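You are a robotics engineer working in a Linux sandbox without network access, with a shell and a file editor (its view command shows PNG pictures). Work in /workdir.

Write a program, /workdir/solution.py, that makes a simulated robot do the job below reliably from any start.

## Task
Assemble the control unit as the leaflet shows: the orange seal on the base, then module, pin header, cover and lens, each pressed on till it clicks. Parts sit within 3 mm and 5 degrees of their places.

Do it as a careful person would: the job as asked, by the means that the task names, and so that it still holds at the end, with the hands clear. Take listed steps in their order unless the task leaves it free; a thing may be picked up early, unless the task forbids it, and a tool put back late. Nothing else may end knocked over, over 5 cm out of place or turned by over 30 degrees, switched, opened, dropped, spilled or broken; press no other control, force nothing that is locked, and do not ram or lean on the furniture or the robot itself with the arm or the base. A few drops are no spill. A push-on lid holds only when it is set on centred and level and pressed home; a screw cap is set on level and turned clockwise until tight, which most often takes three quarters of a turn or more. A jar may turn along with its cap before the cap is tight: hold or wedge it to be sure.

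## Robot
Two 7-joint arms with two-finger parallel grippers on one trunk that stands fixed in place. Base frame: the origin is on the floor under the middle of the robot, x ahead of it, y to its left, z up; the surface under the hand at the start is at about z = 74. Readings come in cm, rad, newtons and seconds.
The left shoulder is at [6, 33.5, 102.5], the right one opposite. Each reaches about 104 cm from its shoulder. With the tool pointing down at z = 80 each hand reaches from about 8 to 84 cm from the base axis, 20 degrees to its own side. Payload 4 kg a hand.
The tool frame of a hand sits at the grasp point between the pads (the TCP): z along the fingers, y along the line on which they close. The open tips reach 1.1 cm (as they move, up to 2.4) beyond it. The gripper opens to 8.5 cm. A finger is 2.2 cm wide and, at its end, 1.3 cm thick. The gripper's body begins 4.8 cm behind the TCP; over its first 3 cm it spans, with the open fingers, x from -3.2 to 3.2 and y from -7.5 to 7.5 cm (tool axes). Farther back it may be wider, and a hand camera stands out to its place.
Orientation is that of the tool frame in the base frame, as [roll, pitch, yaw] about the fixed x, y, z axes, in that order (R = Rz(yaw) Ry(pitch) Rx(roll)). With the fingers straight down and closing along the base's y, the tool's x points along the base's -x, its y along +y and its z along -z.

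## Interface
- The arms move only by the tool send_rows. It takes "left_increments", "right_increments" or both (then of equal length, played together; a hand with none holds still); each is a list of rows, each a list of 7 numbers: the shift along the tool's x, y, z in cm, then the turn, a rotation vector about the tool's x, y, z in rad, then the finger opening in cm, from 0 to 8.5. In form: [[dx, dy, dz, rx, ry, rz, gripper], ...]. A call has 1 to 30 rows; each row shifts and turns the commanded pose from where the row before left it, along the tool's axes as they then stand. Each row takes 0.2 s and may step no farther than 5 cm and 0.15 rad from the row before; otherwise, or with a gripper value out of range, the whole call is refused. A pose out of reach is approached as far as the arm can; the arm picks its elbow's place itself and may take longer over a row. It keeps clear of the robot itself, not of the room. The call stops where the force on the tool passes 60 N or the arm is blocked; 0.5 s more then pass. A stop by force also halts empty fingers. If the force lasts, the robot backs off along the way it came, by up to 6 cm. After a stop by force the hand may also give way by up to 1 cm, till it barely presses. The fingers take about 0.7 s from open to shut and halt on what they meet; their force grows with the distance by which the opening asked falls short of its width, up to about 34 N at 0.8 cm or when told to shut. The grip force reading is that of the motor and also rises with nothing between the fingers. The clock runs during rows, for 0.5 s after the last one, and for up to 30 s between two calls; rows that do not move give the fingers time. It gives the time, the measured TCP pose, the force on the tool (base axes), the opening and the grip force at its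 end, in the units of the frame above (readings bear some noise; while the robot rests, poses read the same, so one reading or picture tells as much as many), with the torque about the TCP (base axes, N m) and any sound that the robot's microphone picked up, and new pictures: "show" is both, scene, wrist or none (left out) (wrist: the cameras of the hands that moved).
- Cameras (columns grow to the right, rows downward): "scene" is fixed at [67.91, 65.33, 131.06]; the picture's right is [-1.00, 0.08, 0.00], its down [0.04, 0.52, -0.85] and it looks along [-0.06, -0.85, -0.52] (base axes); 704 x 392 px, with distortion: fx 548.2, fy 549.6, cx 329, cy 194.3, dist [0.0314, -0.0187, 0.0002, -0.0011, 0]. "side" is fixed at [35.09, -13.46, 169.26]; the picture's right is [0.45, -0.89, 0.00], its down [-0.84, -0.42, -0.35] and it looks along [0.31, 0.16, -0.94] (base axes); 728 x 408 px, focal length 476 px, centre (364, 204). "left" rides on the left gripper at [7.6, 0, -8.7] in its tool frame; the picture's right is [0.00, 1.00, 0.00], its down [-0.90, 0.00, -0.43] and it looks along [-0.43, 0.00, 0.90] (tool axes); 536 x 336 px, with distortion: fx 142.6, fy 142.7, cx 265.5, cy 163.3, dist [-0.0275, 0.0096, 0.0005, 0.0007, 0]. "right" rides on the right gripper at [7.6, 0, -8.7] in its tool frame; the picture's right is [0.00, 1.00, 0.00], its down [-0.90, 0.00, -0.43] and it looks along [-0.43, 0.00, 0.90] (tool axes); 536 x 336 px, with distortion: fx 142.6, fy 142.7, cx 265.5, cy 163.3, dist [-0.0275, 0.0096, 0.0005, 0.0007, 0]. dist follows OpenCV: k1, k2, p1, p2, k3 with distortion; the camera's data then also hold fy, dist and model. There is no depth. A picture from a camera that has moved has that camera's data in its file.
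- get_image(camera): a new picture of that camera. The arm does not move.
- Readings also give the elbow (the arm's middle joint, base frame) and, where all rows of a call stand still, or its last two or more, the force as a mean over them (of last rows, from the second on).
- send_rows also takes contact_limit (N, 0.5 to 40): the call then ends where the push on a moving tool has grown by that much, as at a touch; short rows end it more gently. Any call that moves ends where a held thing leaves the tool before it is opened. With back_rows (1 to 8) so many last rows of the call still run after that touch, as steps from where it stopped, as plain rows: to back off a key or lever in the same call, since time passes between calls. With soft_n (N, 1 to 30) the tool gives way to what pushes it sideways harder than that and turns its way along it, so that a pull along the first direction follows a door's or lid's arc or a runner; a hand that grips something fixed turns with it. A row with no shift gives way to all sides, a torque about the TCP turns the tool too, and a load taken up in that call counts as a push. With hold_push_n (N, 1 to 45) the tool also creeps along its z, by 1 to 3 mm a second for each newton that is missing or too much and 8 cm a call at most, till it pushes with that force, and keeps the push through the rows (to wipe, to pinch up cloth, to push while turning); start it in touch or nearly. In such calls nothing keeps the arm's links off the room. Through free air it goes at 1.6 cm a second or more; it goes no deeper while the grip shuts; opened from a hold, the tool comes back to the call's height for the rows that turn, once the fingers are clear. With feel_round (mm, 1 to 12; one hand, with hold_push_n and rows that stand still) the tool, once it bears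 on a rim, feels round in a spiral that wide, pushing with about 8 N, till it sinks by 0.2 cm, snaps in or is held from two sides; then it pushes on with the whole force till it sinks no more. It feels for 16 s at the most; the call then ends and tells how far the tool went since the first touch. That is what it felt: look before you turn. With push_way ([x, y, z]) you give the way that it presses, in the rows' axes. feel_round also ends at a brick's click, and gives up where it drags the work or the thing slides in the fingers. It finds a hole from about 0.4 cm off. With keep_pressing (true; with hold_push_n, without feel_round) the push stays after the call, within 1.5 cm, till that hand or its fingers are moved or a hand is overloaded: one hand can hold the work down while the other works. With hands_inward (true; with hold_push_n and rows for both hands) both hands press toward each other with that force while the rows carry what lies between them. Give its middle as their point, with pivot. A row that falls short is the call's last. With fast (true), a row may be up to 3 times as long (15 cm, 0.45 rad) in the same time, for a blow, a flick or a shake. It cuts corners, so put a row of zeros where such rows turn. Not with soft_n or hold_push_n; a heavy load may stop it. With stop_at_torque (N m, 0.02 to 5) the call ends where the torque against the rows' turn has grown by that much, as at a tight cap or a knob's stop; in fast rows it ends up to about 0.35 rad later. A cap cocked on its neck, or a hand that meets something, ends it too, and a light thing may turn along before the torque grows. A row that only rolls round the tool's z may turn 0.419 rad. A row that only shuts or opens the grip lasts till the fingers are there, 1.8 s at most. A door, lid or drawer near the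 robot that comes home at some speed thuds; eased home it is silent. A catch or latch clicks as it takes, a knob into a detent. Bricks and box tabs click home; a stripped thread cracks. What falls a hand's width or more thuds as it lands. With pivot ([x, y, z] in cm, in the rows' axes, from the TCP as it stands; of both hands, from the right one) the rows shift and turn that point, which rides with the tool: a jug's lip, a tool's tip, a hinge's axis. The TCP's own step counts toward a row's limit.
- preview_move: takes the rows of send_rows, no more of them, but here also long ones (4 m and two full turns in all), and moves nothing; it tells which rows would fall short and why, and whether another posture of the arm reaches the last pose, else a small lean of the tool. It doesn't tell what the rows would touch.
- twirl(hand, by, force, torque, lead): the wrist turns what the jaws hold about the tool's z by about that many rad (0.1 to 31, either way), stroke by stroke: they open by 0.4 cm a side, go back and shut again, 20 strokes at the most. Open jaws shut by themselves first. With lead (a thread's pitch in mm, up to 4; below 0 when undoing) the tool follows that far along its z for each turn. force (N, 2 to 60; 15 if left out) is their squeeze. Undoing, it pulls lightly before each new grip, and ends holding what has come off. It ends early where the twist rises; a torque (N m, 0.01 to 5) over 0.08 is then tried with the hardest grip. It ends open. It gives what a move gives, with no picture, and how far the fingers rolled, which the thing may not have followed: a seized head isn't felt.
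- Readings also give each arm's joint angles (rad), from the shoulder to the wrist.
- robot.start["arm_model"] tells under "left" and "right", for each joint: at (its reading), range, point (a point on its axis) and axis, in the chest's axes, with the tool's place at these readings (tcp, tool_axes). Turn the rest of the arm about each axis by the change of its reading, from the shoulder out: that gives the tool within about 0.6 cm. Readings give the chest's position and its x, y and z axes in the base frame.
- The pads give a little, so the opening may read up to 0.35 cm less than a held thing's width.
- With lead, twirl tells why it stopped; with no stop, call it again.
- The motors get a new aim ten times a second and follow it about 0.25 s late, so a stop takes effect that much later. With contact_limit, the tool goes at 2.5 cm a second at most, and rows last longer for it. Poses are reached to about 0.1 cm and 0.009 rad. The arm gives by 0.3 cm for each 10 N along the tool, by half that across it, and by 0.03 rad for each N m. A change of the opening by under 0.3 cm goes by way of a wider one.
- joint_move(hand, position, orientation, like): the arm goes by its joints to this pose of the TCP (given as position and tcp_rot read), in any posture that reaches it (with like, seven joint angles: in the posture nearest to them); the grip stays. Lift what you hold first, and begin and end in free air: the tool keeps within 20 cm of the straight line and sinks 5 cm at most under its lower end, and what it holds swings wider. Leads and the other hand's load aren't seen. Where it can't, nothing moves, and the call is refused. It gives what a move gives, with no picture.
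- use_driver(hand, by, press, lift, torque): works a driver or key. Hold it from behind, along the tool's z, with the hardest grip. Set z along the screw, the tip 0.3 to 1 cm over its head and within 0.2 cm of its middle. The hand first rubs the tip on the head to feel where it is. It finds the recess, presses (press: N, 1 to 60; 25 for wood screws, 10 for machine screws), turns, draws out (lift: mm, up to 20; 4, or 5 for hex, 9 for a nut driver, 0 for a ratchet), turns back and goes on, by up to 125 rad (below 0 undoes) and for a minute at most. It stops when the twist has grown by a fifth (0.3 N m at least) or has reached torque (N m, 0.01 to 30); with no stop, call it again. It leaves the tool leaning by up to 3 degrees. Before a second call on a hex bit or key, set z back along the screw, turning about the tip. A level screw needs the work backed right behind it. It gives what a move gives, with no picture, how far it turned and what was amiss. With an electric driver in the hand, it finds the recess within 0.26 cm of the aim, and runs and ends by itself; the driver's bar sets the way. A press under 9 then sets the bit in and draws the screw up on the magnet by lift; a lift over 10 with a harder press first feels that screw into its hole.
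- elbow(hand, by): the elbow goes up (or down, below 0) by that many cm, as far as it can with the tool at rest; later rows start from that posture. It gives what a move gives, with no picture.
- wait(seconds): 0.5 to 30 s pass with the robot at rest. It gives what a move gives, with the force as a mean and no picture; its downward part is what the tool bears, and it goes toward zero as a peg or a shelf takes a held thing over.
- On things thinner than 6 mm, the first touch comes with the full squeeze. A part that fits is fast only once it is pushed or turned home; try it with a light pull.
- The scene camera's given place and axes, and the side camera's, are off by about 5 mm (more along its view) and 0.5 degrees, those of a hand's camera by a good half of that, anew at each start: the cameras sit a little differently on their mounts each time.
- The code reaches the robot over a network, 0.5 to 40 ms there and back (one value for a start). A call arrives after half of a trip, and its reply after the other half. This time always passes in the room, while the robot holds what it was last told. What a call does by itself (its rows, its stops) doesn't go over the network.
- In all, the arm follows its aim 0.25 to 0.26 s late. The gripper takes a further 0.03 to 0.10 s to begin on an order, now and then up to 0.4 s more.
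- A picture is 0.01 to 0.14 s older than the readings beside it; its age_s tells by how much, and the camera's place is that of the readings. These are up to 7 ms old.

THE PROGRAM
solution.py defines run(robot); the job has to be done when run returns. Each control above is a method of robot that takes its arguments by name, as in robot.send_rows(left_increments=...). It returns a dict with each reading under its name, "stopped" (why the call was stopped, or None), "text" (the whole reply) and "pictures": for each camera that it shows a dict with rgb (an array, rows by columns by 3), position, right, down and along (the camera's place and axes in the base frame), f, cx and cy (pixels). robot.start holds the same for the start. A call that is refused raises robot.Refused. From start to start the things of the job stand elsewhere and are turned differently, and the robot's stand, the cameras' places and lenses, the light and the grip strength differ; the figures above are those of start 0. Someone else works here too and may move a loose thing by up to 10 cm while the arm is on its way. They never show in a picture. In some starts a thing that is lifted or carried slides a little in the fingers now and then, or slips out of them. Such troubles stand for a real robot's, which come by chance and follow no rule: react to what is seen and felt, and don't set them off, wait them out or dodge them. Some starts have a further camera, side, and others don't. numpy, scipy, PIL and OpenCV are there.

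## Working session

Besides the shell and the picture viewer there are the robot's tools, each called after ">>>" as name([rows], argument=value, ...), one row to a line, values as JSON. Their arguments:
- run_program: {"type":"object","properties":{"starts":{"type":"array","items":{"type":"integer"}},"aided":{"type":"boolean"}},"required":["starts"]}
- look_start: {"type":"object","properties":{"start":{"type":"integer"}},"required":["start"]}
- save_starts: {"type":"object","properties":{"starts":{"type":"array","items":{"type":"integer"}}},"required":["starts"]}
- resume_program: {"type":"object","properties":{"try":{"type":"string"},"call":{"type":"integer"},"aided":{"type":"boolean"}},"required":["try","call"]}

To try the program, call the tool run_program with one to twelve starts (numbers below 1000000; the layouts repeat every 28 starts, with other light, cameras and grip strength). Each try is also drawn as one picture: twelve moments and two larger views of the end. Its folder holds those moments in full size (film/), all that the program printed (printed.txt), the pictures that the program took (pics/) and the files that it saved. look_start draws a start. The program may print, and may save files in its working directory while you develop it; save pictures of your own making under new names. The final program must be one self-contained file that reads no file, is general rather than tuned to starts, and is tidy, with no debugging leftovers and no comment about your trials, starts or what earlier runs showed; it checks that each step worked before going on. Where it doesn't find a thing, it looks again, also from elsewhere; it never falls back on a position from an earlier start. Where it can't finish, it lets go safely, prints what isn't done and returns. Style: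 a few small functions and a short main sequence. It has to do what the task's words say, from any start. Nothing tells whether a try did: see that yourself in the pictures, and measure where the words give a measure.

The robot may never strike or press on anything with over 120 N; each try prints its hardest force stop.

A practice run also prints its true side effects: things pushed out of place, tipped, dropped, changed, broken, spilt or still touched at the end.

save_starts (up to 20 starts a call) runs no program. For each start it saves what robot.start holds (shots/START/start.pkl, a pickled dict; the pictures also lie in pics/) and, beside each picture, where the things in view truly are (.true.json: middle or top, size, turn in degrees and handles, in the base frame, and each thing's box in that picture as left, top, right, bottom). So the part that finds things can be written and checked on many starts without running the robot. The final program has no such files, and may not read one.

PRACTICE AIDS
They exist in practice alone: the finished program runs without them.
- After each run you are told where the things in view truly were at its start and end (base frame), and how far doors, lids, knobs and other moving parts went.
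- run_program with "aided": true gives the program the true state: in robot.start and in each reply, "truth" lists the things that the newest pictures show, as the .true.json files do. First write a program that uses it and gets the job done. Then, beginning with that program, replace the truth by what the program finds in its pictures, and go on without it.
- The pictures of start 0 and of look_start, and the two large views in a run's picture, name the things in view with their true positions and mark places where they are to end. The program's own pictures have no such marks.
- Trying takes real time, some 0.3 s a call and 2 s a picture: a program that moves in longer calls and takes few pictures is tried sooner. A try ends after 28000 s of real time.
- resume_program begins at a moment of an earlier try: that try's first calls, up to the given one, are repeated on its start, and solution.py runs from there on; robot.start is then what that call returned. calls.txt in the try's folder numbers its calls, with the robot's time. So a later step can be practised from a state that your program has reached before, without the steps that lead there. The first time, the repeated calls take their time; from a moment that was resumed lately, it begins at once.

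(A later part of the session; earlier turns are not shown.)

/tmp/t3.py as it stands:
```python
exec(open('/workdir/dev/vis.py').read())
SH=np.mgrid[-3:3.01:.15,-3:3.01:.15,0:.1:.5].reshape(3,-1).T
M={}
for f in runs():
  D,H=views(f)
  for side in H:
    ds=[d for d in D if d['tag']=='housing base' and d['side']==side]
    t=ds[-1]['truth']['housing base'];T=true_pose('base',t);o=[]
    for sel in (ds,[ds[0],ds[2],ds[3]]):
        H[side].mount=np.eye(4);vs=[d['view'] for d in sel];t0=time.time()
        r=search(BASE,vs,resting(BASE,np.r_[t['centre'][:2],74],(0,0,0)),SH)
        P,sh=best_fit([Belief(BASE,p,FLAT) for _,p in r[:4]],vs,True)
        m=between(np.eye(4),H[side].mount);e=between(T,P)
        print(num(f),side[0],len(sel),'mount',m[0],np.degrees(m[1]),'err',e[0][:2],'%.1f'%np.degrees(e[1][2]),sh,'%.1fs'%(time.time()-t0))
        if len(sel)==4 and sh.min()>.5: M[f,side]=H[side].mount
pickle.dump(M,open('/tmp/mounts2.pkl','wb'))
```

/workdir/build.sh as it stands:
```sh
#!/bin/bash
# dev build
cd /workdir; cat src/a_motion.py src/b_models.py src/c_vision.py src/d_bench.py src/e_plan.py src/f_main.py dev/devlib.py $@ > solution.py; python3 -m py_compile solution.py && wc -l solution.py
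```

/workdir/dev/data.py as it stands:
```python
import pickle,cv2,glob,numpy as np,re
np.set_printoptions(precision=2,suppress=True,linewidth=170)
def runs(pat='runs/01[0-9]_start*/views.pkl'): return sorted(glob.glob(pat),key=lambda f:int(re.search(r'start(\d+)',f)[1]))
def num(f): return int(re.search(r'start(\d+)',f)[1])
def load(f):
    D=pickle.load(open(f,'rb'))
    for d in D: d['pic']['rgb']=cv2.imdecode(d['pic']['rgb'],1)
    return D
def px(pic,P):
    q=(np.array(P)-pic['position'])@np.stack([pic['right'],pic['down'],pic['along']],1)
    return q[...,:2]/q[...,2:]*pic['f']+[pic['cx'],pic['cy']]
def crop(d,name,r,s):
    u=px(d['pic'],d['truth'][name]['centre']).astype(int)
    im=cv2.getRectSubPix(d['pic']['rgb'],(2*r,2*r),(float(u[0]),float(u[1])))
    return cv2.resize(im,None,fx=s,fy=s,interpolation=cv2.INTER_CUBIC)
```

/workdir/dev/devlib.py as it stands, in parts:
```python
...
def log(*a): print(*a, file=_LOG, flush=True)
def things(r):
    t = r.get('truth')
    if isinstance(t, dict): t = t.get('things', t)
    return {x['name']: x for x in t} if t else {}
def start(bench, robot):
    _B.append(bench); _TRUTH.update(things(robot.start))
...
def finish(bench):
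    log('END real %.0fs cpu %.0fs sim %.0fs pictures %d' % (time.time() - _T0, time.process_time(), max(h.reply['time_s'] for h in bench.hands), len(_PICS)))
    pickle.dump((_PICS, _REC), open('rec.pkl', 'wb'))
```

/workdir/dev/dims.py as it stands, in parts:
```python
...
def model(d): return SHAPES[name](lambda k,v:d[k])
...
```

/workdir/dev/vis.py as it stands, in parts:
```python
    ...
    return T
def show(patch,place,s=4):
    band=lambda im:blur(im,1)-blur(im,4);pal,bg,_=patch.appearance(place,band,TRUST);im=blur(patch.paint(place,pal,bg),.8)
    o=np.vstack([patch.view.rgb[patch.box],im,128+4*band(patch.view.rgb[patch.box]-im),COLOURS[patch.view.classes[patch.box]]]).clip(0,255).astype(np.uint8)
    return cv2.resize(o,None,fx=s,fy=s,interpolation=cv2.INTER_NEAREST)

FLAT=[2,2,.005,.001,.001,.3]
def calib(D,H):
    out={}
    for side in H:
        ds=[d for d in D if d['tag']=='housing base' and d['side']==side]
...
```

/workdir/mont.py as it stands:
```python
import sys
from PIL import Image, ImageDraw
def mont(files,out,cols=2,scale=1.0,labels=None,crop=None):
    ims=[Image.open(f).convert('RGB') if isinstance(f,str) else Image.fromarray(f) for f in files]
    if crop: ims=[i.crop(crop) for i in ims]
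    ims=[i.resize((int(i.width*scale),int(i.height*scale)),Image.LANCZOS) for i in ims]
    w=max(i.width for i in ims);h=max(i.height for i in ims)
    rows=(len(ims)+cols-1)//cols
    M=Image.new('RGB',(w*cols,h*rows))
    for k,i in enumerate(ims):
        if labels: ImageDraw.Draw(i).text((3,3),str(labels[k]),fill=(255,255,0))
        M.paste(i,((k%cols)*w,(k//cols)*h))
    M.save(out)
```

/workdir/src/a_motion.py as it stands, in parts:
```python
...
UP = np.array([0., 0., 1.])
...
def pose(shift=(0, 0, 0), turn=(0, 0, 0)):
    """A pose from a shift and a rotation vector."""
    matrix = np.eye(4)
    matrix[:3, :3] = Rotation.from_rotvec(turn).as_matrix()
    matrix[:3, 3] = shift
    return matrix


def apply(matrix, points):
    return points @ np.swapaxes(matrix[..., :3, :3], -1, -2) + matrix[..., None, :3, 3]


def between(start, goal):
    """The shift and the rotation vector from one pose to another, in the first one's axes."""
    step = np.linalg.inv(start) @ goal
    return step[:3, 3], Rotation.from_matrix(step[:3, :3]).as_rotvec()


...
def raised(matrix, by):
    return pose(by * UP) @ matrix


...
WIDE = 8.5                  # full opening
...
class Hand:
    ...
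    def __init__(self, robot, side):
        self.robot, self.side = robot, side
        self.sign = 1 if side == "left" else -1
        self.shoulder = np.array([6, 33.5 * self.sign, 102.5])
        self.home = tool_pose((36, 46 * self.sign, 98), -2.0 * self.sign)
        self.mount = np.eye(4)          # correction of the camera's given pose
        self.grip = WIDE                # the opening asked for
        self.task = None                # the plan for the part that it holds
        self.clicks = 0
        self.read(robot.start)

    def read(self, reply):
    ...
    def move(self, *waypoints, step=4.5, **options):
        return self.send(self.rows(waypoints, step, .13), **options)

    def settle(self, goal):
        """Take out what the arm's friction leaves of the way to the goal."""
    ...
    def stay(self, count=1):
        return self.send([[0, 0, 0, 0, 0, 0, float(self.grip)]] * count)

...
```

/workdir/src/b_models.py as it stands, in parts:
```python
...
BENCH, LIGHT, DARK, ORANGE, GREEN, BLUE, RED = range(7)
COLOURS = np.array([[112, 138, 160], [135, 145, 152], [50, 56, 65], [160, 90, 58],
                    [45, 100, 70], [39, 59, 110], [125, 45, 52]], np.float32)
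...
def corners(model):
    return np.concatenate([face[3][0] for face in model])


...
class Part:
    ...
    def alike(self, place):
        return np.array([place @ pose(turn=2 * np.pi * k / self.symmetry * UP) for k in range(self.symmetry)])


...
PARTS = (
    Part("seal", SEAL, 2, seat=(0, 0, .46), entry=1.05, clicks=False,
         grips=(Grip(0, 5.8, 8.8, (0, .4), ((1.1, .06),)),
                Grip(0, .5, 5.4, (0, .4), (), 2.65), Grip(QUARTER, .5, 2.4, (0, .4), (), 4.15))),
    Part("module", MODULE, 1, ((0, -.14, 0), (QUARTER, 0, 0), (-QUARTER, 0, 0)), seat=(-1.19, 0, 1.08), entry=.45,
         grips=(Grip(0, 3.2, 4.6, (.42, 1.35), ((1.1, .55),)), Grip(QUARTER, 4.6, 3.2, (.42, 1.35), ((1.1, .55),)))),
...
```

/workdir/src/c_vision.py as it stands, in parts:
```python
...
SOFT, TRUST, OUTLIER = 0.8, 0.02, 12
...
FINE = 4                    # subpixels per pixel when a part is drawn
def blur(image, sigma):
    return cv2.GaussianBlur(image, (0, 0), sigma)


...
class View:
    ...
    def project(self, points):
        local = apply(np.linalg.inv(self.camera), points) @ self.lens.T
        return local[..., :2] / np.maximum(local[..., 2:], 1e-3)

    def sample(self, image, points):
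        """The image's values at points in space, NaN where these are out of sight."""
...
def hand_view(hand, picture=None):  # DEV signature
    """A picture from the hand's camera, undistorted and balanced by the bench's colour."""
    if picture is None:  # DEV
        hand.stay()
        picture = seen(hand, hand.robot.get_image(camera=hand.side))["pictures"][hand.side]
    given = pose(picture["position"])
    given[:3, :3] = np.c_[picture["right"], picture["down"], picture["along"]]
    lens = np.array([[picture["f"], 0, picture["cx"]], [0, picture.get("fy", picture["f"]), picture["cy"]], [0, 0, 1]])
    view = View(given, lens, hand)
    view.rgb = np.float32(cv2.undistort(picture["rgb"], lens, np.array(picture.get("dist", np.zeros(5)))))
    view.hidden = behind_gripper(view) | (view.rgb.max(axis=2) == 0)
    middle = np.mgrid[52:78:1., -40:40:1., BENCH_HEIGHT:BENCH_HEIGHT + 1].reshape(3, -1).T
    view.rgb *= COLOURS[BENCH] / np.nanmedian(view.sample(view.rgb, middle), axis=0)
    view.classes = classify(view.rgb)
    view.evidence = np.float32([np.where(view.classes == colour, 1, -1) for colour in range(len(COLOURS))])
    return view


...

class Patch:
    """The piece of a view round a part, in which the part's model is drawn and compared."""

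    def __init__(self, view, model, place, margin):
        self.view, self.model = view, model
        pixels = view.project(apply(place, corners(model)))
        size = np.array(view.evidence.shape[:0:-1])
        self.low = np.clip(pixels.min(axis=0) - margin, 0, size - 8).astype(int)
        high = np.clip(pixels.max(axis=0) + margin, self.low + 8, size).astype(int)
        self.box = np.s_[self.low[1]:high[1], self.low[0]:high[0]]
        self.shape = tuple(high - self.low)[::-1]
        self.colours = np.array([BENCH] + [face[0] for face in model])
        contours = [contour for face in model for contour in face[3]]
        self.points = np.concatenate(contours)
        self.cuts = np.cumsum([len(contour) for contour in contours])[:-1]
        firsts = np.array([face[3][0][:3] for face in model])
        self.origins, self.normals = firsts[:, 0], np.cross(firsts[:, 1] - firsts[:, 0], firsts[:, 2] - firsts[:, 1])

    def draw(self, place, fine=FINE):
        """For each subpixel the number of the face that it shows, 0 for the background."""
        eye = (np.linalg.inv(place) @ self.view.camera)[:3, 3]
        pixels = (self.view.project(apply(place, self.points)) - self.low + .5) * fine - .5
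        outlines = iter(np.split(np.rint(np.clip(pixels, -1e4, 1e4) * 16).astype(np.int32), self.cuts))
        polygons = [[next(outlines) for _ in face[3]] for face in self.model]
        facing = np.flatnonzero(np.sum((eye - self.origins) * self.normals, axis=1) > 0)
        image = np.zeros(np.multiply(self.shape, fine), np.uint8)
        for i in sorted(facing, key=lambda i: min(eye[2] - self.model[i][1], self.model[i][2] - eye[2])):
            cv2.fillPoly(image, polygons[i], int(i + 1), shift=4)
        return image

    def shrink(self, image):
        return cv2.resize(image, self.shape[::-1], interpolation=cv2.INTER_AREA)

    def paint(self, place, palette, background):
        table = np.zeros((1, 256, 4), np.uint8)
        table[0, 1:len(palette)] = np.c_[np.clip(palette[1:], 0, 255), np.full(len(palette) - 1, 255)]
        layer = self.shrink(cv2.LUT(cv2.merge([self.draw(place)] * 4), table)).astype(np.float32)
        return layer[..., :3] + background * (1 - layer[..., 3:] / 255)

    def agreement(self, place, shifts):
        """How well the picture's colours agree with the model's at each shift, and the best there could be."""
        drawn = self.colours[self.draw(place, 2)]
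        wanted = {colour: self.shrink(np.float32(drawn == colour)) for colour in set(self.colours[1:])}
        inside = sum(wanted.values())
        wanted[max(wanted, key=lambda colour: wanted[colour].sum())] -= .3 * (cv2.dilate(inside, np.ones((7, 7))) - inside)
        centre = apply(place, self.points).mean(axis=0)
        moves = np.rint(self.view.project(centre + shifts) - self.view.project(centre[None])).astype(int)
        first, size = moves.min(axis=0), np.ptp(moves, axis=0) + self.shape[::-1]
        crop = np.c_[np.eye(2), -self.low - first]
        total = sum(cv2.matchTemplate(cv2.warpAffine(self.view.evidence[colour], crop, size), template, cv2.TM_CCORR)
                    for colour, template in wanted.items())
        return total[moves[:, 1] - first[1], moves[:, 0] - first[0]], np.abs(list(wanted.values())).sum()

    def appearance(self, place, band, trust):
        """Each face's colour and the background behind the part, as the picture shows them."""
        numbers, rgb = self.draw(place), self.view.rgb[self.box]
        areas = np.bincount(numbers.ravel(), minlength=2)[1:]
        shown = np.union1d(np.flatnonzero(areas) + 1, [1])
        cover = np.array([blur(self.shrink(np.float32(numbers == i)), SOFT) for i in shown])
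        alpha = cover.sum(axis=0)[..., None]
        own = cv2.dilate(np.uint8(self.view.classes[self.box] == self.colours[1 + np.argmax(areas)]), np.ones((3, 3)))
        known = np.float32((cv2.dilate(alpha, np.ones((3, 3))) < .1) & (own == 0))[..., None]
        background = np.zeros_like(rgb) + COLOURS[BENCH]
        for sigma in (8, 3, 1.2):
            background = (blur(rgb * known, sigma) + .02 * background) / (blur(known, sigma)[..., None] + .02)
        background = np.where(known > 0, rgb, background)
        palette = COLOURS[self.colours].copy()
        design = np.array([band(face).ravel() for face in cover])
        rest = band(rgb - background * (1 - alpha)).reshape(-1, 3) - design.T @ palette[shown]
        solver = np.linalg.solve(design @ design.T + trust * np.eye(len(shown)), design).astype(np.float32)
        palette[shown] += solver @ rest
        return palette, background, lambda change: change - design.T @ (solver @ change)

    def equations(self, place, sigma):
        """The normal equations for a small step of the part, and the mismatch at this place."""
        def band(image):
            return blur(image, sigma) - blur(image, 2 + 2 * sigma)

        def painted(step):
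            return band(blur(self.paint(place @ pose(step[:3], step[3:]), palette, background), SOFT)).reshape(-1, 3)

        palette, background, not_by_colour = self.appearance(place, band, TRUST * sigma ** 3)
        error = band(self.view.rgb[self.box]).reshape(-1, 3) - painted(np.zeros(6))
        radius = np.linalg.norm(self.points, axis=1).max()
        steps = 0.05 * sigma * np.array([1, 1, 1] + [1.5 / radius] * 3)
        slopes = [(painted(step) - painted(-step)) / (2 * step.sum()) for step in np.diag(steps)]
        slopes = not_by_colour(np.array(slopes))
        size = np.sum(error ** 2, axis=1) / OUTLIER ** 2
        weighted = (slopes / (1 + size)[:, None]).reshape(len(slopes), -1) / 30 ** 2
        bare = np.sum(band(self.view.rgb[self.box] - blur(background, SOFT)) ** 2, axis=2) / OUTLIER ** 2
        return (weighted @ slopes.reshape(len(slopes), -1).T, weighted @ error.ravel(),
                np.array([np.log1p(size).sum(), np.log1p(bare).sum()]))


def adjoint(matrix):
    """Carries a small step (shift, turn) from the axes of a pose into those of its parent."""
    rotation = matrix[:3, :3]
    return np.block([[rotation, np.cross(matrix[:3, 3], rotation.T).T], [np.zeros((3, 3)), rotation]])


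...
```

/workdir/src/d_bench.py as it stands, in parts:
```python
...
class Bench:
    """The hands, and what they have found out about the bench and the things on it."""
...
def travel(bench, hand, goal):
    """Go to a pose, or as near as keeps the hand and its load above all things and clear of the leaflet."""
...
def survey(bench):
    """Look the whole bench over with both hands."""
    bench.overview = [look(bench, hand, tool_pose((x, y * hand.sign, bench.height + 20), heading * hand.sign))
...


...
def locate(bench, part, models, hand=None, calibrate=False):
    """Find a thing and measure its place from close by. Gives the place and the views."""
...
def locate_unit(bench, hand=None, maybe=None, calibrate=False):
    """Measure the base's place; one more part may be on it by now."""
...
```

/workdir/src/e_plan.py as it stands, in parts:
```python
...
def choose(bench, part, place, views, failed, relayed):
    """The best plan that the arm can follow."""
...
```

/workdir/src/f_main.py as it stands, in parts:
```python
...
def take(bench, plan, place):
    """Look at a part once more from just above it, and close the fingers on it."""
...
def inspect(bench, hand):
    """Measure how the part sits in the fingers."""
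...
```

>>> run_program(starts=[7], aided=true)

```text
start 7: the program crashed; ended at 849 s after 446 calls; force stops 0; side effects: none; picture: runs/012_start7/film.png
truly, at the start (base frame, cm): housing base middle [54.6, 8.3, 74.7], turned -11.0 degrees; frame seal middle [69.1, 2.8, 74.2], turned -127.0 degrees; driver module middle [49.3, 18.9, 74.8], turned -135.0 degrees; pin header middle [61.4, -6.9, 75.8], turned 123.0 degrees; housing cover middle [51.4, -18.8, 75.5], turned 37.0 degrees; signal lens middle [59.6, -1.1, 74.8], turned 87.0 degrees; seal rest middle [56.5, 18.0, 74.5], turned -90.0 degrees; lens stand middle [69.5, -19.0, 74.6], turned -90.0 degrees; header stand middle [68.5, 19.0, 74.6], turned -90.0 degrees; control unit leaflet middle [88.9, 6.2, 87.3], turned -87.0 degrees
truly, at the end (base frame, cm): housing base middle [49.3, 2.1, 74.7], turned -13.0 degrees; frame seal middle [49.3, 2.0, 74.7], turned 167.0 degrees; driver module middle [48.1, 2.4, 76.0], turned -13.0 degrees; pin header middle [51.9, 1.5, 76.8], turned -11.0 degrees; housing cover middle [49.3, 2.1, 76.4], turned -12.0 degrees; seal rest middle [56.5, 18.0, 74.5], turned -90.0 degrees
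slice encountered
  return fnb._ureduce(a, func=_nanmedian, keepdims=keepdims,
solution.py:434: RuntimeWarning: invalid value encountered in cast
  table[0, 1:len(palette)] = np.c_[np.clip(palette[1:], 0, 255), np.full(len(palette) - 1, 255)]
  r = _umath_linalg.det(a, signature=signature)
Traceback (most recent call last):
  File "solution.py", line 1044, in run
    if not install(bench, part):
           ~~~~~~~^^^^^^^^^^^^^
  File "solution.py", line 1014, in install
    place, views = locate(bench, part, [part.model])
                   ~~~~~~^^^^^^^^^^^^^^^^^^^^^^^^^^^
  File "solution.py", line 737, in locate
    place, shares = measure(bench, part, models, views, point, calibrate)
                    ~~~~~~~^^^^^^^^^^^^^^^^^^^^^^^^^^^^^^^^^^^^^^^^^^^^^^
  File "solution.py", line 718, in measure
    return best_fit(beliefs, views, calibrate)
  File "solution.py", line 536, in best_fit
    fits = [(*refine(belief, views, belief.place, (3, 2, 2, 1.3)), belief) for belief in beliefs]
              ~~~~~~^^^^^^^^^^^^^^^^^^^^^^^^^^^^^^^^^^^^^^^^^^^^^
  File "solution.py", line 521, in refine
    strayed = between(frame, place @ inverse(belief.place) @ frame) + between(np.eye(4), hand.mount if calibrate else np.eye(4))
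              ~~~~~~~^^^^^^^^^^^^^^^^^^^^^^^^^^^^^^^^^^^^^^^^^^^^^^
  File "solution.py", line 35, in between
    return step[:3, 3], Rotation.from_matrix(step[:3, :3]).as_rotvec()
                        ~~~~~~~~~~~~~~~~~~~~^^^^^^^^^^^^^^
  File "scipy/spatial/transform/_rotation.pyx", line 1159, in scipy.spatial.transform._rotation.Rotation.from_matrix
numpy.linalg.LinAlgError: SVD did not converge
```

```bash
cd /workdir && cat runs/012_start7/log.txt | cut -c1-230
```

```text
    > right 52s [52.21 -0.54 77.89] stopped in row 4 (right hand): the force on the tool changed by as much as was asked; the commanded pose now lies on the row's line, as far along as the tool got
felt right [52.25 -0.5  74.  ] 75.500 [0.  0.1 2.2] [-0.12  0.2  -0.  ]
    moved housing base [54.6, 8.3, 74.7] -> [49.3, 2.4, 74.7] -12.0 0
locate  base   l #8 at [51.75  5.03 74.75] yaw -90 tilt 0.1 share [ 0.01 -0.01  0.01] | err [2.45 2.63 0.04] yaw -78 true tilt 0
locate  base   l #11 at [49.19  2.46 74.75] yaw -12 tilt 0.1 share [0.71 0.7  0.71] | err [-0.11  0.06  0.04] yaw 0 true tilt 0
locate  base   r #14 at [49.28  2.46 74.75] yaw -12 tilt 0.1 share [0.7  0.73 0.72] | err [-0.02  0.06  0.04] yaw 0 true tilt 0
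locate  seal   l #17 at [69.08  2.84 74.22] yaw 53 tilt 0.0 share [0.92 0.94 0.94] | err [-0.02  0.04  0.02] yaw -0 true tilt 0
PLAN seal cost 0.13 left width 5.8 hold [0.   0.   1.99] lean 0/0 roll -1.4/-0.4 direct True  [209s real]
hover   seal   l #18 at [69.05  2.85 74.2 ] yaw 53 tilt 0.0 share [0.95] | err [-0.05  0.05 -0.  ] yaw -0 true tilt 0
  took 5.74 [-0.01 -0.    0.05] [-0.4 -0.2 -0.3]
locate  base   l #19 at [49.2   2.43 74.75] yaw -12 tilt 0.0 share [0.68] | err [-0.1   0.03  0.04] yaw 0 true tilt 0
in hand seal   l #20 at [42.31  4.08 82.05] yaw -12 tilt 1.1 share [0.69] | err [-0.09  0.08 -0.05] yaw -0 true tilt 0 | vs expected [-0.16  0.04 -0.02] [ 0.3  1.  -0.3]
in hand seal   l #21 at [49.15  2.34 76.43] yaw -12 tilt 0.7 share [0.56] | err [-0.15  0.04 -0.17] yaw -0 true tilt 1 | vs expected [-0.05 -0.02 -0.06] [-0.1  0.6 -0.1]
    > left 198s [49.37  2.3  76.63] stopped in row 5 (left hand): the force on the tool changed by as much as was asked; the commanded pose now lies on the row's line, as far along as the tool got
  pushed [ 0.04  0.09 -0.09] 0.6 0 stopped in row 5 (left hand): the force on the tool changed by as much as was asked; the commanded pose now lies on the row's line, as far along as the tool got
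    moved frame seal [49.3, 2.3, 76.6] -> [49.4, 2.3, 75.0] 168.0 3
locate  base   l #24 at [49.21  2.45 74.77] yaw -12 tilt 0.2 share [0.59 0.63 0.67] | err [-0.09  0.05  0.06] yaw 0 true tilt 0
sits    seal   l #24 at [49.35  2.38 74.95] yaw -12 tilt 2.6 share [0.65 0.68 0.71] | err [-0.05  0.08 -0.05] yaw 0 true tilt 3 | vs expected [ 0.14 -0.04  0.29] [-0.2  2.6 -0.1]
locate  seal   l #27 at [49.34  2.37 74.92] yaw 168 tilt 2.6 share [0.72 0.67 0.65] | err [-0.06  0.07 -0.08] yaw -0 true tilt 3
PLAN seal cost 0.00 left width 5.8 hold [0.   0.   1.99] lean 3/0 roll -0.4/-0.4 direct True  [356s real]
hover   seal   l #28 at [49.3   2.35 74.92] yaw 168 tilt 2.8 share [0.73] | err [-0.1   0.05 -0.08] yaw 0 true tilt 3
  took 5.78 [ 0.   -0.03 -0.01] [ 0.4 -0.1  0.5]
locate  base   l #29 at [49.18  2.41 74.75] yaw -12 tilt 0.0 share [0.7] | err [-0.12  0.01  0.04] yaw 0 true tilt 0
in hand seal   l #30 at [42.36  4.01 81.87] yaw -12 tilt 2.1 share [0.68] | err [-0.14  0.01 -0.03] yaw -1 true tilt 1 | vs expected [ 0.    0.02 -0.01] [-0.9  1.6  0.6]
in hand seal   l #31 at [49.12  2.56 76.71] yaw -12 tilt 0.4 share [0.58] | err [-0.08  0.16  0.01] yaw -0 true tilt 1 | vs expected [-0.01  0.06  0.03] [ 0.1  0.1 -0.1]
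    > left 301s [49.14  2.25 76.45] stopped in row 3 (left hand): the force on the tool changed by as much as was asked; the commanded pose now lies on the row's line, as far along as the tool got
  pushed [ 0.04  0.05 -0.02] 0.4 0 stopped in row 3 (left hand): the force on the tool changed by as much as was asked; the commanded pose now lies on the row's line, as far along as the tool got
    moved frame seal [49.2, 2.4, 76.7] -> [49.3, 2.2, 74.7] 168.0 0
locate  base   l #34 at [49.18  2.35 74.75] yaw -12 tilt 0.1 share [0.65 0.68 0.74] | err [-0.12  0.05  0.04] yaw -1 true tilt 0
sits    seal   l #34 at [49.23  2.25 74.72] yaw -12 tilt 1.1 share [0.6  0.58 0.65] | err [-0.07  0.05  0.02] yaw 0 true tilt 0 | vs expected [ 0.07 -0.08  0.06] [ 1.1 -0.4 -0.1]
locate  module l #37 at [49.22 18.98 74.87] yaw -135 tilt 6.7 share [0.8  0.68 0.69] | err [-0.08  0.07  0.06] yaw -0 true tilt 8
PLAN module cost 0.00 left width 3.2 hold [0.   0.   2.89] lean 8/0 roll 2.1/-0.4 direct True  [472s real]
hover   module l #38 at [49.25 19.   74.8 ] yaw -135 tilt 7.9 share [0.79] | err [-0.05  0.1  -0.01] yaw -0 true tilt 8
  took 3.21 [ 0.07 -0.02 -0.02] [1.  0.3 1. ]
locate  base   l #39 at [49.19  2.34 74.75] yaw -12 tilt 0.1 share [0.67] | err [-0.11  0.04  0.04] yaw -1 true tilt 0
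in hand module l #40 at [42.18  3.81 81.67] yaw -12 tilt 0.9 share [0.61] | err [-0.12  0.11 -0.04] yaw -1 true tilt 1 | vs expected [-0.14  0.03 -0.05] [-1.  -0.4 -0.8]
in hand module l #41 at [47.96  2.59 77.26] yaw -10 tilt 1.2 share [0.55] | err [-0.24  0.09 -0.15] yaw 1 true tilt 1 | vs expected [-0.12 -0.01 -0.14] [-0.8  0.9  1.2]
    > left 412s [48.2   2.43 77.98] heard: snap | stopped in row 6 (left hand): the force on the tool changed by as much as was asked; the commanded pose now lies on the row's line, as far along as the tool got
  pushed [-0.03 -0.    0.18] 0.3 1 stopped in row 6 (left hand): the force on the tool changed by as much as was asked; the commanded pose now lies on the row's line, as far along as the tool got
    moved driver module [48.2, 2.5, 77.4] -> [48.2, 2.5, 76.0] -12.0 0
locate  base   l #44 at [49.28  2.32 74.75] yaw -12 tilt 0.2 share [0.71 0.69 0.65] | err [-0.02  0.02  0.04] yaw 0 true tilt 0
sits    module l #44 at [48.18  2.62 76.13] yaw -12 tilt 0.8 share [0.5  0.53 0.52] | err [-0.02  0.12  0.12] yaw 0 true tilt 0 | vs expected [0.05 0.08 0.14] [ 0.8  0.  -0.2]
locate  header r #47 at [61.39 -6.82 75.8 ] yaw 124 tilt 0.3 share [0.9  0.79 0.82] | err [-0.01  0.08 -0.01] yaw 1 true tilt 0
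PLAN header cost 0.00 left width 1.4 hold [0.   0.   4.37] lean 0/0 roll -1.2/1.2 direct True  [609s real]
hover   header l #48 at [61.29 -6.81 75.78] yaw 123 tilt 0.0 share [0.83] | err [-0.11  0.09 -0.03] yaw 0 true tilt 0
  took 1.40 [ 0.01  0.   -0.03] [-0.2  1.2  0.8]
locate  base   l #49 at [49.27  2.34 74.75] yaw -12 tilt 0.2 share [0.73] | err [-0.03  0.04  0.04] yaw 0 true tilt 0
in hand header l #50 at [50.78  9.28 81.07] yaw -14 tilt 0.6 share [0.57] | err [-0.02  0.18 -0.14] yaw -1 true tilt 1 | vs expected [-0.    0.2  -0.15] [-0.1 -0.6 -1.6]
in hand header l #51 at [51.94  1.59 78.32] yaw -12 tilt 3.5 share [0.38] | err [ 0.04  0.09 -0.09] yaw -2 true tilt 1 | vs expected [ 0.09 -0.23  0.07] [-3.4 -1.1  0.2]
    > left 535s [51.93  1.47 79.53] heard: snap
    > left 537s [51.93  1.57 79.44] stopped in row 6 (left hand): the force on the tool changed by as much as was asked; the commanded pose now lies on the row's line, as far along as the tool got
  pushed [-0.04 -0.01  0.09] 0.8 2 stopped in row 6 (left hand): the force on the tool changed by as much as was asked; the commanded pose now lies on the row's line, as far along as the tool got
    moved pin header [51.9, 1.5, 78.4] -> [51.9, 1.7, 76.8] -11.0 0
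locate  base   l #54 at [49.21  2.28 74.75] yaw -12 tilt 0.2 share [0.67 0.68 0.69] | err [-0.09  0.08  0.04] yaw -0 true tilt 0
sits    header l #54 at [51.91  1.72 76.83] yaw -10 tilt 0.6 share [0.75 0.52 0.5 ] | err [0.01 0.02 0.02] yaw 1 true tilt 0 | vs expected [ 0.08  0.02 -0.03] [-0.1 -0.6  1.5]
locate  cover  r #57 at [ 51.38 -18.74  75.46] yaw 36 tilt 0.4 share [0.82 0.82 0.85] | err [-0.02  0.06 -0.04] yaw -1 true tilt 0
PLAN cover cost 0.19 left width 5.5 hold [0.  0.  2.6] lean 0/0 roll -1.5/-0.4 direct True  [751s real]
hover   cover  l #58 at [ 51.3  -18.75  75.47] yaw 36 tilt 0.1 share [0.83] | err [-0.1   0.05 -0.02] yaw -1 true tilt 0
  took 5.46 [ 0.02  0.01 -0.11] [ 0.8 -0.1  1.8]
locate  base   l #59 at [49.18  2.16 74.75] yaw -12 tilt 0.1 share [0.63] | err [-0.12 -0.04  0.04] yaw -0 true tilt 0
in hand cover  l #60 at [42.22  3.88 82.55] yaw -13 tilt 1.4 share [0.48] | err [-0.18  0.08  0.05] yaw -1 true tilt 0 | vs expected [-0.2   0.07 -0.03] [ 1.2  1.  -0.6]
in hand cover  l #61 at [49.18  2.07 81.06] yaw -12 tilt 2.0 share [0.43] | err [-0.12  0.07  0.06] yaw -0 true tilt 2 | vs expected [ 0.07 -0.02 -0.02] [-1.6 -0.8  0.4]
    > left 676s [49.29  2.1  77.63] heard: snap | stopped in row 6 (left hand): the force on the tool changed by as much as was asked; the commanded pose now lies on the row's line, as far along as the tool got
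  pushed [-0.   -0.03 -0.1 ] -0.1 3 stopped in row 6 (left hand): the force on the tool changed by as much as was asked; the commanded pose now lies on the row's line, as far along as the tool got
    moved housing cover [49.3, 2.0, 81.0] -> [49.3, 2.1, 76.4] -12.0 0
locate  base   l #64 at [49.19  2.18 74.76] yaw -13 tilt 0.1 share [0.56 0.58 0.67] | err [-0.11  0.08  0.05] yaw 0 true tilt 0
sits    cover  l #64 at [49.2   2.2  76.42] yaw -12 tilt 0.2 share [0.26 0.29 0.39] | err [-0.1   0.1   0.03] yaw -0 true tilt 0 | vs expected [0.   0.02 0.07] [ 0.2 -0.1  0.5]
locate  cover  l #67 at [49.2   2.21 76.42] yaw -12 tilt 0.6 share [0.46 0.38 0.36] | err [-0.1   0.11  0.02] yaw -0 true tilt 0
locate  cover  l #70 at [49.2   2.2  76.47] yaw -12 tilt 0.9 share [0.32 0.4  0.41] | err [-0.1   0.1   0.08] yaw -0 true tilt 0
locate  cover  l #79 at [49.23  2.19 76.47] yaw -12 tilt 0.7 share [0.42 0.37 0.38] | err [-0.07  0.09  0.07] yaw -0 true tilt 0
locate  cover  l #82 at [47.43  2.76 75.84] yaw 168 tilt 4.3 share [0.08 0.07 0.26] | err [-1.87  0.66 -0.56] yaw -180 true tilt 0
```

View /workdir/runs/012_start7/film.png

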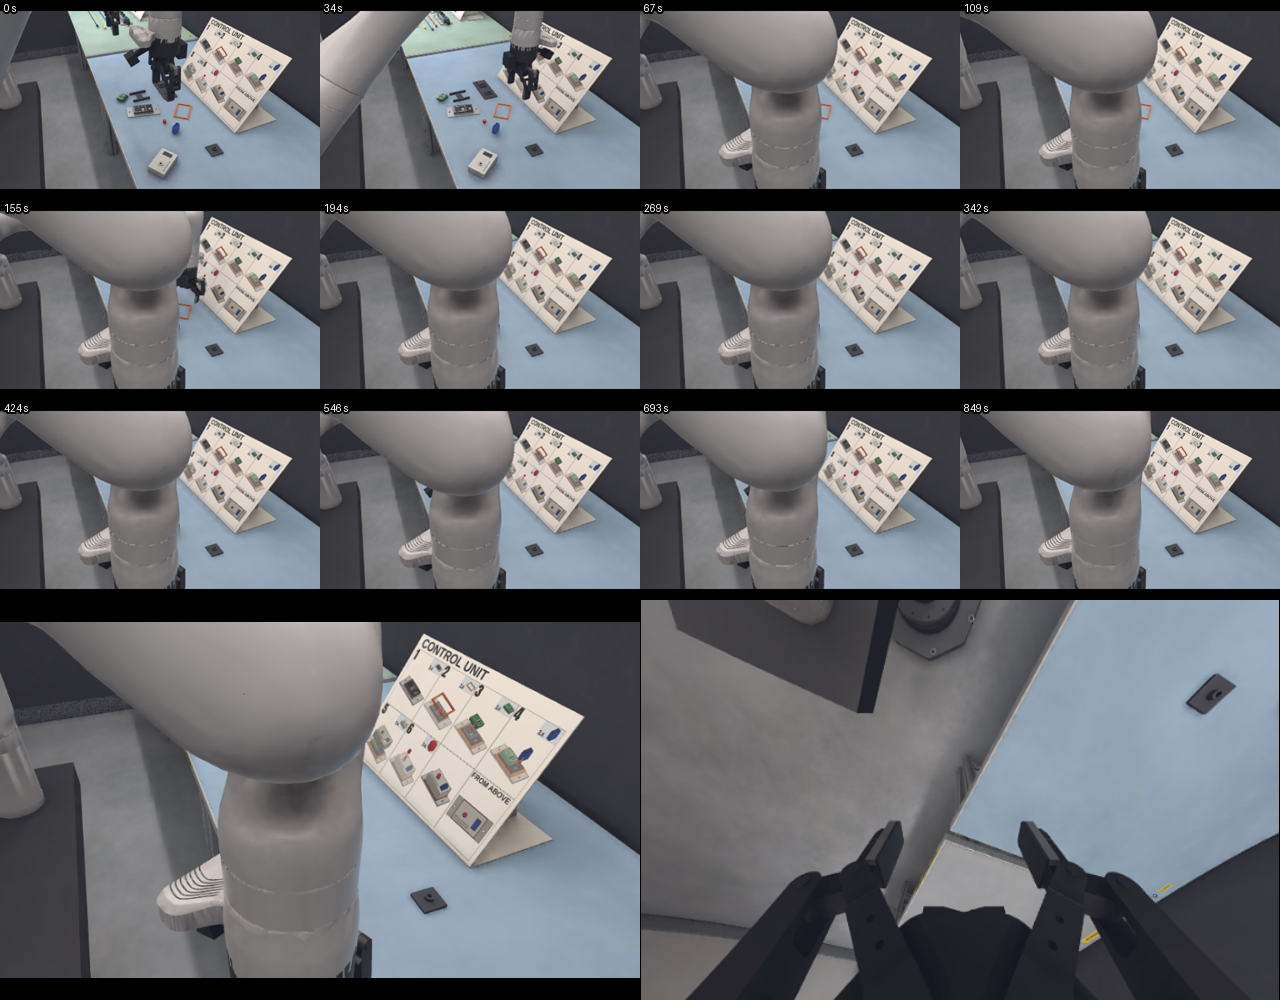

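```bash
cd /workdir && cp -r src old/src1 && python3 -c "import threadpoolctl" ; python3 - <<'EOF'
s=open('/workdir/src/c_vision.py').read()
a=s.index("class Patch:"); b=s.index("def adjoint(")
s=s[:a]+'''class Patch:
    """The piece of a view round a part, in which the part's model is drawn and compared."""

    def __init__(self, view, model, place, margin):
        self.view, self.model = view, model
        pixels = view.project(apply(place, corners(model)))
        size = np.array(view.evidence.shape[:0:-1])
        self.low = np.clip(pixels.min(axis=0) - margin, 0, size - 8).astype(int)
        high = np.clip(pixels.max(axis=0) + margin, self.low + 8, size).astype(int)
        self.box = np.s_[self.low[1]:high[1], self.low[0]:high[0]]
        self.shape = tuple(high - self.low)[::-1]
        self.colours = np.array([face[0] for face in model])
        contours = [contour for face in model for contour in face[3]]
        self.points = np.concatenate(contours)
        self.cuts = np.cumsum([len(contour) for contour in contours])[:-1]
        firsts = np.array([face[3][0][:3] for face in model])
        self.origins, self.normals = firsts[:, 0], np.cross(firsts[:, 1] - firsts[:, 0], firsts[:, 2] - firsts[:, 1])

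    def draw(self, place, fine):
        """The numbers of the faces in sight, and how much of each pixel each of them covers."""
        eye = (np.linalg.inv(place) @ self.view.camera)[:3, 3]
        pixels = (self.view.project(apply(place, self.points)) - self.low + .5) * fine - .5
        outlines = iter(np.split(np.rint(np.clip(pixels, -1e4, 1e4) * 16).astype(np.int32), self.cuts))
        polygons = [[next(outlines) for _ in face[3]] for face in self.model]
        facing = np.flatnonzero(np.sum((eye - self.origins) * self.normals, axis=1) > 0)
        image = np.zeros(np.multiply(self.shape, fine), np.uint8)
        for i in sorted(facing, key=lambda i: min(eye[2] - self.model[i][1], self.model[i][2] - eye[2])):
            cv2.fillPoly(image, polygons[i], int(i + 1), shift=4)
        faces = np.union1d(np.flatnonzero(cv2.calcHist([image], [0], None, [255], [1, 256])), facing[:1])
        masks = (cv2.compare(image, int(i + 1), cv2.CMP_EQ) for i in faces)
        return faces, np.float32([cv2.resize(mask, self.shape[::-1], interpolation=cv2.INTER_AREA) for mask in masks]) / 255

    def agreement(self, place, shifts):
        """How well the picture's colours agree with the model's at each shift, and the best there could be."""
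        faces, cover = self.draw(place, 2)
        wanted = {colour: cover[self.colours[faces] == colour].sum(axis=0) for colour in set(self.colours[faces])}
        inside = cover.sum(axis=0)
        wanted[max(wanted, key=lambda colour: wanted[colour].sum())] -= .3 * (cv2.dilate(inside, np.ones((7, 7))) - inside)
        centre = apply(place, self.points).mean(axis=0)
        moves = np.rint(self.view.project(centre + shifts) - self.view.project(centre[None])).clip(-500, 500).astype(int)
        first, size = moves.min(axis=0), np.ptp(moves, axis=0) + self.shape[::-1]
        crop = np.c_[np.eye(2), -self.low - first]
        total = sum(cv2.matchTemplate(cv2.warpAffine(self.view.evidence[colour], crop, size), template, cv2.TM_CCORR)
                    for colour, template in wanted.items())
        return total[moves[:, 1] - first[1], moves[:, 0] - first[0]], np.abs(list(wanted.values())).sum()

    def background(self, alpha, colour):
        """The picture with the part, and all that has its colour, filled in from around."""
        rgb = self.view.rgb[self.box]
        own = cv2.dilate(np.uint8(self.view.classes[self.box] == colour), np.ones((3, 3)))
        known = np.float32((cv2.dilate(alpha, np.ones((3, 3))) < .1) & (own == 0))[..., None]
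        filled = COLOURS[BENCH]
        for sigma in (8, 3, 1.2):
            filled = (blur(rgb * known, sigma) + .02 * filled) / (blur(known, sigma)[..., None] + .02)
        return np.where(known > 0, rgb, filled)

    def flow(self, place, faces, cover):
        """How each pixel's column and row change with each small shift and turn of the part."""
        camera = np.linalg.inv(place) @ self.view.camera
        eye, lens = camera[:3, 3], self.view.lens @ camera[:3, :3].T
        rows, columns = np.mgrid[self.box]
        rays = np.float32(np.dstack([columns, rows, np.ones_like(rows)]) @ np.linalg.inv(lens).T)
        depth = 1e-4 * np.linalg.norm(eye)
        for i, share in zip(faces, cover):
            extent = (self.model[i][3][0] - eye) @ lens[2]
            plane = (self.origins[i] - eye) @ self.normals[i] / np.minimum(rays @ self.normals[i], -1e-9)
            depth = depth + share * np.clip(plane, extent.min(), extent.max())
        depth = (depth / (cover.sum(axis=0) + 1e-4))[..., None]
        shifts = [(lens[axis] - pixels[..., None] * lens[2]) / depth for axis, pixels in enumerate((columns, rows))]
        return np.float32([np.moveaxis(np.dstack([shift, np.cross(eye + rays * depth, shift)]), -1, 0) for shift in shifts])

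    def equations(self, place, sigma):
        """The normal equations for a small step of the part, and the mismatch with and without the part.

        Each face takes the colour that the picture shows there; only detail of about the blur's size counts.
        """
        def band(image):
            return (blur(image, sigma) - blur(image, 2 + 2 * sigma)).reshape(-1, *image.shape[2:])

        faces, cover = self.draw(place, FINE)
        cover = np.array([blur(face, SOFT) for face in cover])
        rgb, alpha, palette = self.view.rgb[self.box], cover.sum(axis=0), COLOURS[self.colours[faces]]
        background = self.background(alpha, self.colours[faces[cover.sum(axis=(1, 2)).argmax()]])
        soft = blur(background, SOFT)
        design = np.array([band(face) for face in cover])
        solver = np.float32(np.linalg.inv(design @ design.T + TRUST * sigma ** 3 * np.eye(len(faces)))) @ design
        rest = band(rgb - soft * (1 - alpha[..., None]))
        palette = palette + solver @ (rest - design.T @ palette)
        error, layer = rest - design.T @ palette, np.tensordot(cover, palette, (0, 0))
        edges = [np.gradient(layer, axis=axis) - soft * np.gradient(alpha, axis=axis)[..., None] for axis in (1, 0)]
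        across, down = self.flow(place, faces, cover)[..., None]
        slopes = np.array([band(change) for change in -across * edges[0] - down * edges[1]])
        slopes -= design.T @ (solver @ slopes)
        size, bare = (np.sum(values ** 2, axis=1) / OUTLIER ** 2 for values in (error, band(rgb - soft)))
        weighted = (slopes / (1 + size)[:, None]).reshape(6, -1) / 30 ** 2
        return weighted @ slopes.reshape(6, -1).T, weighted @ error.ravel(), [np.log1p(size).sum(), np.log1p(bare).sum()]


'''+s[b:]
s=s.replace("    return cv2.GaussianBlur(image, (0, 0), sigma)","    return cv2.GaussianBlur(image, (2 * int(2.5 * sigma + .5) + 1,) * 2, sigma)")
s=s.replace("""    view.rgb *= COLOURS[BENCH] / np.nanmedian(view.sample(view.rgb, middle), axis=0)
""","""    samples = view.sample(view.rgb, middle)
    if np.isfinite(samples[:, 0]).sum() > 300:
        hand.balance = COLOURS[BENCH] / np.nanmedian(samples, axis=0)
    view.rgb *= hand.balance
""")
open('/workdir/src/c_vision.py','w').write(s)
s=open('/workdir/src/a_motion.py').read()
s=s.replace("        self.grip = WIDE                # the opening asked for\n","        self.balance = 1                # correction of its colours\n        self.grip = WIDE                # the opening asked for\n")
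open('/workdir/src/a_motion.py','w').write(s)
s=open('/workdir/dev/vis.py').read()
a=s.index("def show(");b=s.index("FLAT=")
s=s[:a]+'''def show(patch,place,s=4):
    im=cv2.resize(patch.view.rgb[patch.box].clip(0,255).astype(np.uint8),None,fx=s,fy=s,interpolation=cv2.INTER_CUBIC);o=im.copy()
    faces,_=patch.draw(place,2)
    for i in faces:
        for c in patch.model[i][3]:
            if np.ptp(c[:,2])==0: cv2.polylines(o,[np.int32(((patch.view.project(apply(place,c))-patch.low+.5)*s-.5)*16)],True,(255,255,0),1,cv2.LINE_AA,4)
    return np.vstack([im,o])

'''+s[b:]
open('/workdir/dev/vis.py','w').write(s)
EOF
sed -i 's/for sel in (ds,\[ds\[0\],ds\[2\],ds\[3\]\]):/for sel in ([ds[0],ds[2],ds[3]],):/; s/if len(sel)==4 and/if/' /tmp/t3.py; OMP_NUM_THREADS=1 python3 /tmp/t3.py
```

```text
0 l 3 mount [ 0.21 -0.15  0.04] [-0.13  0.03 -0.1 ] err [ 0.03 -0.09] -0.3 [0.77 0.8  0.8 ] 3.9s
0 r 3 mount [-0.18 -0.06  0.54] [-0.26  0.09  0.06] err [-0.08 -0.08] -0.2 [0.82 0.83 0.78] 2.8s
1 l 3 mount [-0.11 -0.15 -0.3 ] [-0.06 -0.19 -0.03] err [-0.1  -0.06] -0.2 [0.84 0.83 0.84] 2.7s
1 r 3 mount [-0.1  -0.01  0.32] [-0.23 -0.14 -0.08] err [-0.08  0.03] 0.0 [0.82 0.82 0.8 ] 3.2s
2 l 3 mount [ 0.19 -0.15  0.27] [0.06 0.34 0.02] err [ 0.08 -0.02] -0.3 [0.67 0.75 0.8 ] 2.8s
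2 r 3 mount [-0.3  -0.14 -0.74] [-0.28  0.21  0.14] err [ 0.01 -0.04] -0.5 [0.76 0.83 0.76] 2.6s
3 l 3 mount [ 0.22 -0.35 -0.93] [-0.16 -0.28 -0.21] err [-0.   -0.28] -0.4 [0.86 0.85 0.85] 1.9s
3 r 3 mount [-0.11  0.32 -0.21] [-0.3   0.01  0.01] err [-0.04  0.03] -0.6 [0.75 0.76 0.76] 3.8s
4 l 3 mount [ 0.03  0.01 -0.3 ] [-0.12 -0.09  0.01] err [0.06 0.01] 0.4 [0.77 0.83 0.83] 4.3s
4 r 3 mount [-0.21  0.15  0.51] [-0.02 -0.26  0.05] err [ 0.02 -0.04] 0.1 [0.79 0.83 0.73] 4.1s
5 l 3 mount [-0.03 -0.08  0.41] [-0.31  0.27  0.16] err [-0.   -0.08] -0.2 [0.79 0.71 0.68] 4.6s
5 r 3 mount [ 0.05 -0.47  0.16] [-0.18  0.   -0.01] err [-0.09 -0.12] -0.1 [0.8  0.83 0.83] 3.2s
8 l 3 mount [-0.07  0.16  0.4 ] [-0.25 -0.11  0.09] err [-0.01 -0.11] 0.2 [0.78 0.89 0.87] 4.0s
8 r 3 mount [-0.08 -0.24  0.3 ] [ 0.07 -0.1  -0.01] err [-0.15 -0.09] -0.5 [0.69 0.82 0.31] 4.1s
9 l 3 mount [ 0.19 -0.01 -0.38] [-0.07  0.14  0.  ] err [-0.03  0.1 ] 0.5 [0.65 0.72 0.68] 5.0s
9 r 3 mount [-0.14 -0.13  0.86] [0.03 0.14 0.1 ] err [0.07 0.08] 0.7 [0.74 0.76 0.77] 4.5s
12 l 3 mount [ 0.03 -0.2   0.74] [-0.15 -0.08  0.06] err [-0.06  0.  ] -0.4 [0.74 0.79 0.78] 4.6s
12 r 3 mount [-0.09  0.07  0.03] [-0.25  0.01 -0.03] err [0.   0.05] -0.6 [0.7  0.8  0.74] 4.7s
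13 l 3 mount [ 0.12 -0.06 -0.3 ] [0.4  0.07 0.  ] err [ 0.15 -0.06] 0.1 [0.78 0.67 0.39] 4.5s
13 r 3 mount [ 0.14 -0.03 -0.13] [0.11 0.39 0.18] err [-0.02 -0.08] -0.0 [0.71 0.8  0.75] 4.6s
15 l 3 mount [-0.24  0.03 -0.37] [-0.29  0.15  0.13] err [-0.02 -0.04] 0.4 [0.74 0.83 0.8 ] 3.7s
15 r 3 mount [ 0.15  0.02 -0.09] [-0.17 -0.13 -0.09] err [-0.07 -0.01] 0.3 [0.72 0.83 0.85] 4.1s
19 l 3 mount [-0.01 -0.25  0.53] [-0.3   0.2   0.09] err [-0.35  0.51] 0.5 [0.82 0.83 0.83] 2.2s
19 r 3 mount [-0.08  0.1  -0.26] [-0.09  0.21  0.14] err [0.03 0.02] 0.4 [0.82 0.82 0.77] 4.0s
23 l 3 mount [ 0.05 -0.25 -0.32] [-0.2  -0.07  0.05] err [ 0.04 -0.02] -0.1 [0.82 0.88 0.85] 4.1s
23 r 3 mount [ 0.14 -0.01  0.2 ] [-0.02  0.05 -0.01] err [-0.04  0.06] 0.2 [0.83 0.83 0.85] 4.3s
24 l 3 mount [-0.17 -0.02 -0.36] [-0.14 -0.15 -0.04] err [0.01 0.04] 0.3 [0.86 0.87 0.88] 4.2s
24 r 3 mount [ 0.16 -0.09 -0.09] [-0.25  0.3   0.12] err [0.11 0.01] 0.2 [0.79 0.8  0.79] 3.6sTraceback (most recent call last):
  File "<string>", line 1, in <module>
    import threadpoolctl
ModuleNotFoundError: No module named 'threadpoolctl'
```

```bash
cd /workdir && cat >> dev/devlib.py <<'EOF'
import ctypes, glob as _glob
try: ctypes.CDLL(_glob.glob(np.__path__[0] + '.libs/libscipy_openblas*')[0]).scipy_openblas_set_num_threads64_(1)
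except Exception as e: log('blas', e)
cv2.setNumThreads(1)
def wrapped(f):
    def run(robot):
        try: f(robot)
        except Exception:
            import traceback; log(traceback.format_exc()); print('DEV CRASH')
        finally:
            if _B: finish(_B[0])
    return run
run = wrapped(run)
EOF
sed -i '/finish(bench)  # DEV/d' src/f_main.py
cat > dev/x1.py <<'EOF'
@wrapped
def run(robot):
    bench = Bench(robot); start(bench, robot)
    for hand in bench.hands: hand.move(hand.home)
    survey(bench)
    for hand in bench.hands: locate_unit(bench, hand, calibrate=True)
    part = PARTS[0]
    place, views = locate(bench, part, [part.model])
    plan = choose(bench, part, place, views, [], False); take(bench, plan, place); hand = plan.hand
    trials = [(0,0,0)] + [(x,0,0) for x in (.06,-.06,.12,-.12,.18,-.18)] + [(0,y,0) for y in (.06,-.06,.12,-.12,.18,-.18)] + [(0,0,a) for a in (1,-1,2,-2)] + [(0,0,0)]
    for i, (x, y, a) in enumerate(trials):
        locate_unit(bench, hand)
        if i == 0: inspect(bench, hand)
        plan.goal = min(part.alike(bench.base @ pose(part.seat)), key=lambda seat: np.linalg.norm(between(seat, plan.goal)[1]))
        goal = plan.goal @ pose((x, y, 0), np.radians(a) * UP) @ plan.hold
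        travel(bench, hand, goal); hand.move(raised(goal, 1.5), step=.6); hand.settle(raised(goal, 1.5)); hand.move(raised(goal, .8), step=.2); hand.settle(raised(goal, .8))
        hand.stay(3); f0 = hand.force.copy(); t0 = np.array(hand.reply[hand.side + '_torque'])
        for k in range(14):
            hand.move(hand.tool @ pose((0, 0, .1))); hand.stay(2)
            if hand.force[2] - f0[2] > 3: break
        d = between(plan.goal, hand.tool @ np.linalg.inv(plan.hold)); R = plan.goal[:3, :3].T
        T = things(robot.get_image(camera=hand.side)); s, b = T['frame seal'], T.get('housing base', {'centre': 0})
        log('TRIAL', (x, y, a), 'at', d[0], np.degrees(d[1]).round(1), 'force', R @ (hand.force - f0), 'torque', R @ (np.array(hand.reply[hand.side + '_torque']) - t0), s['centre'], s['tilt'], s['foot_top_z'], b['centre'])
        hand.move(raised(hand.tool, 1.5), step=.4)
EOF
./build.sh dev/x1.py
```

```text
1143 solution.py
```

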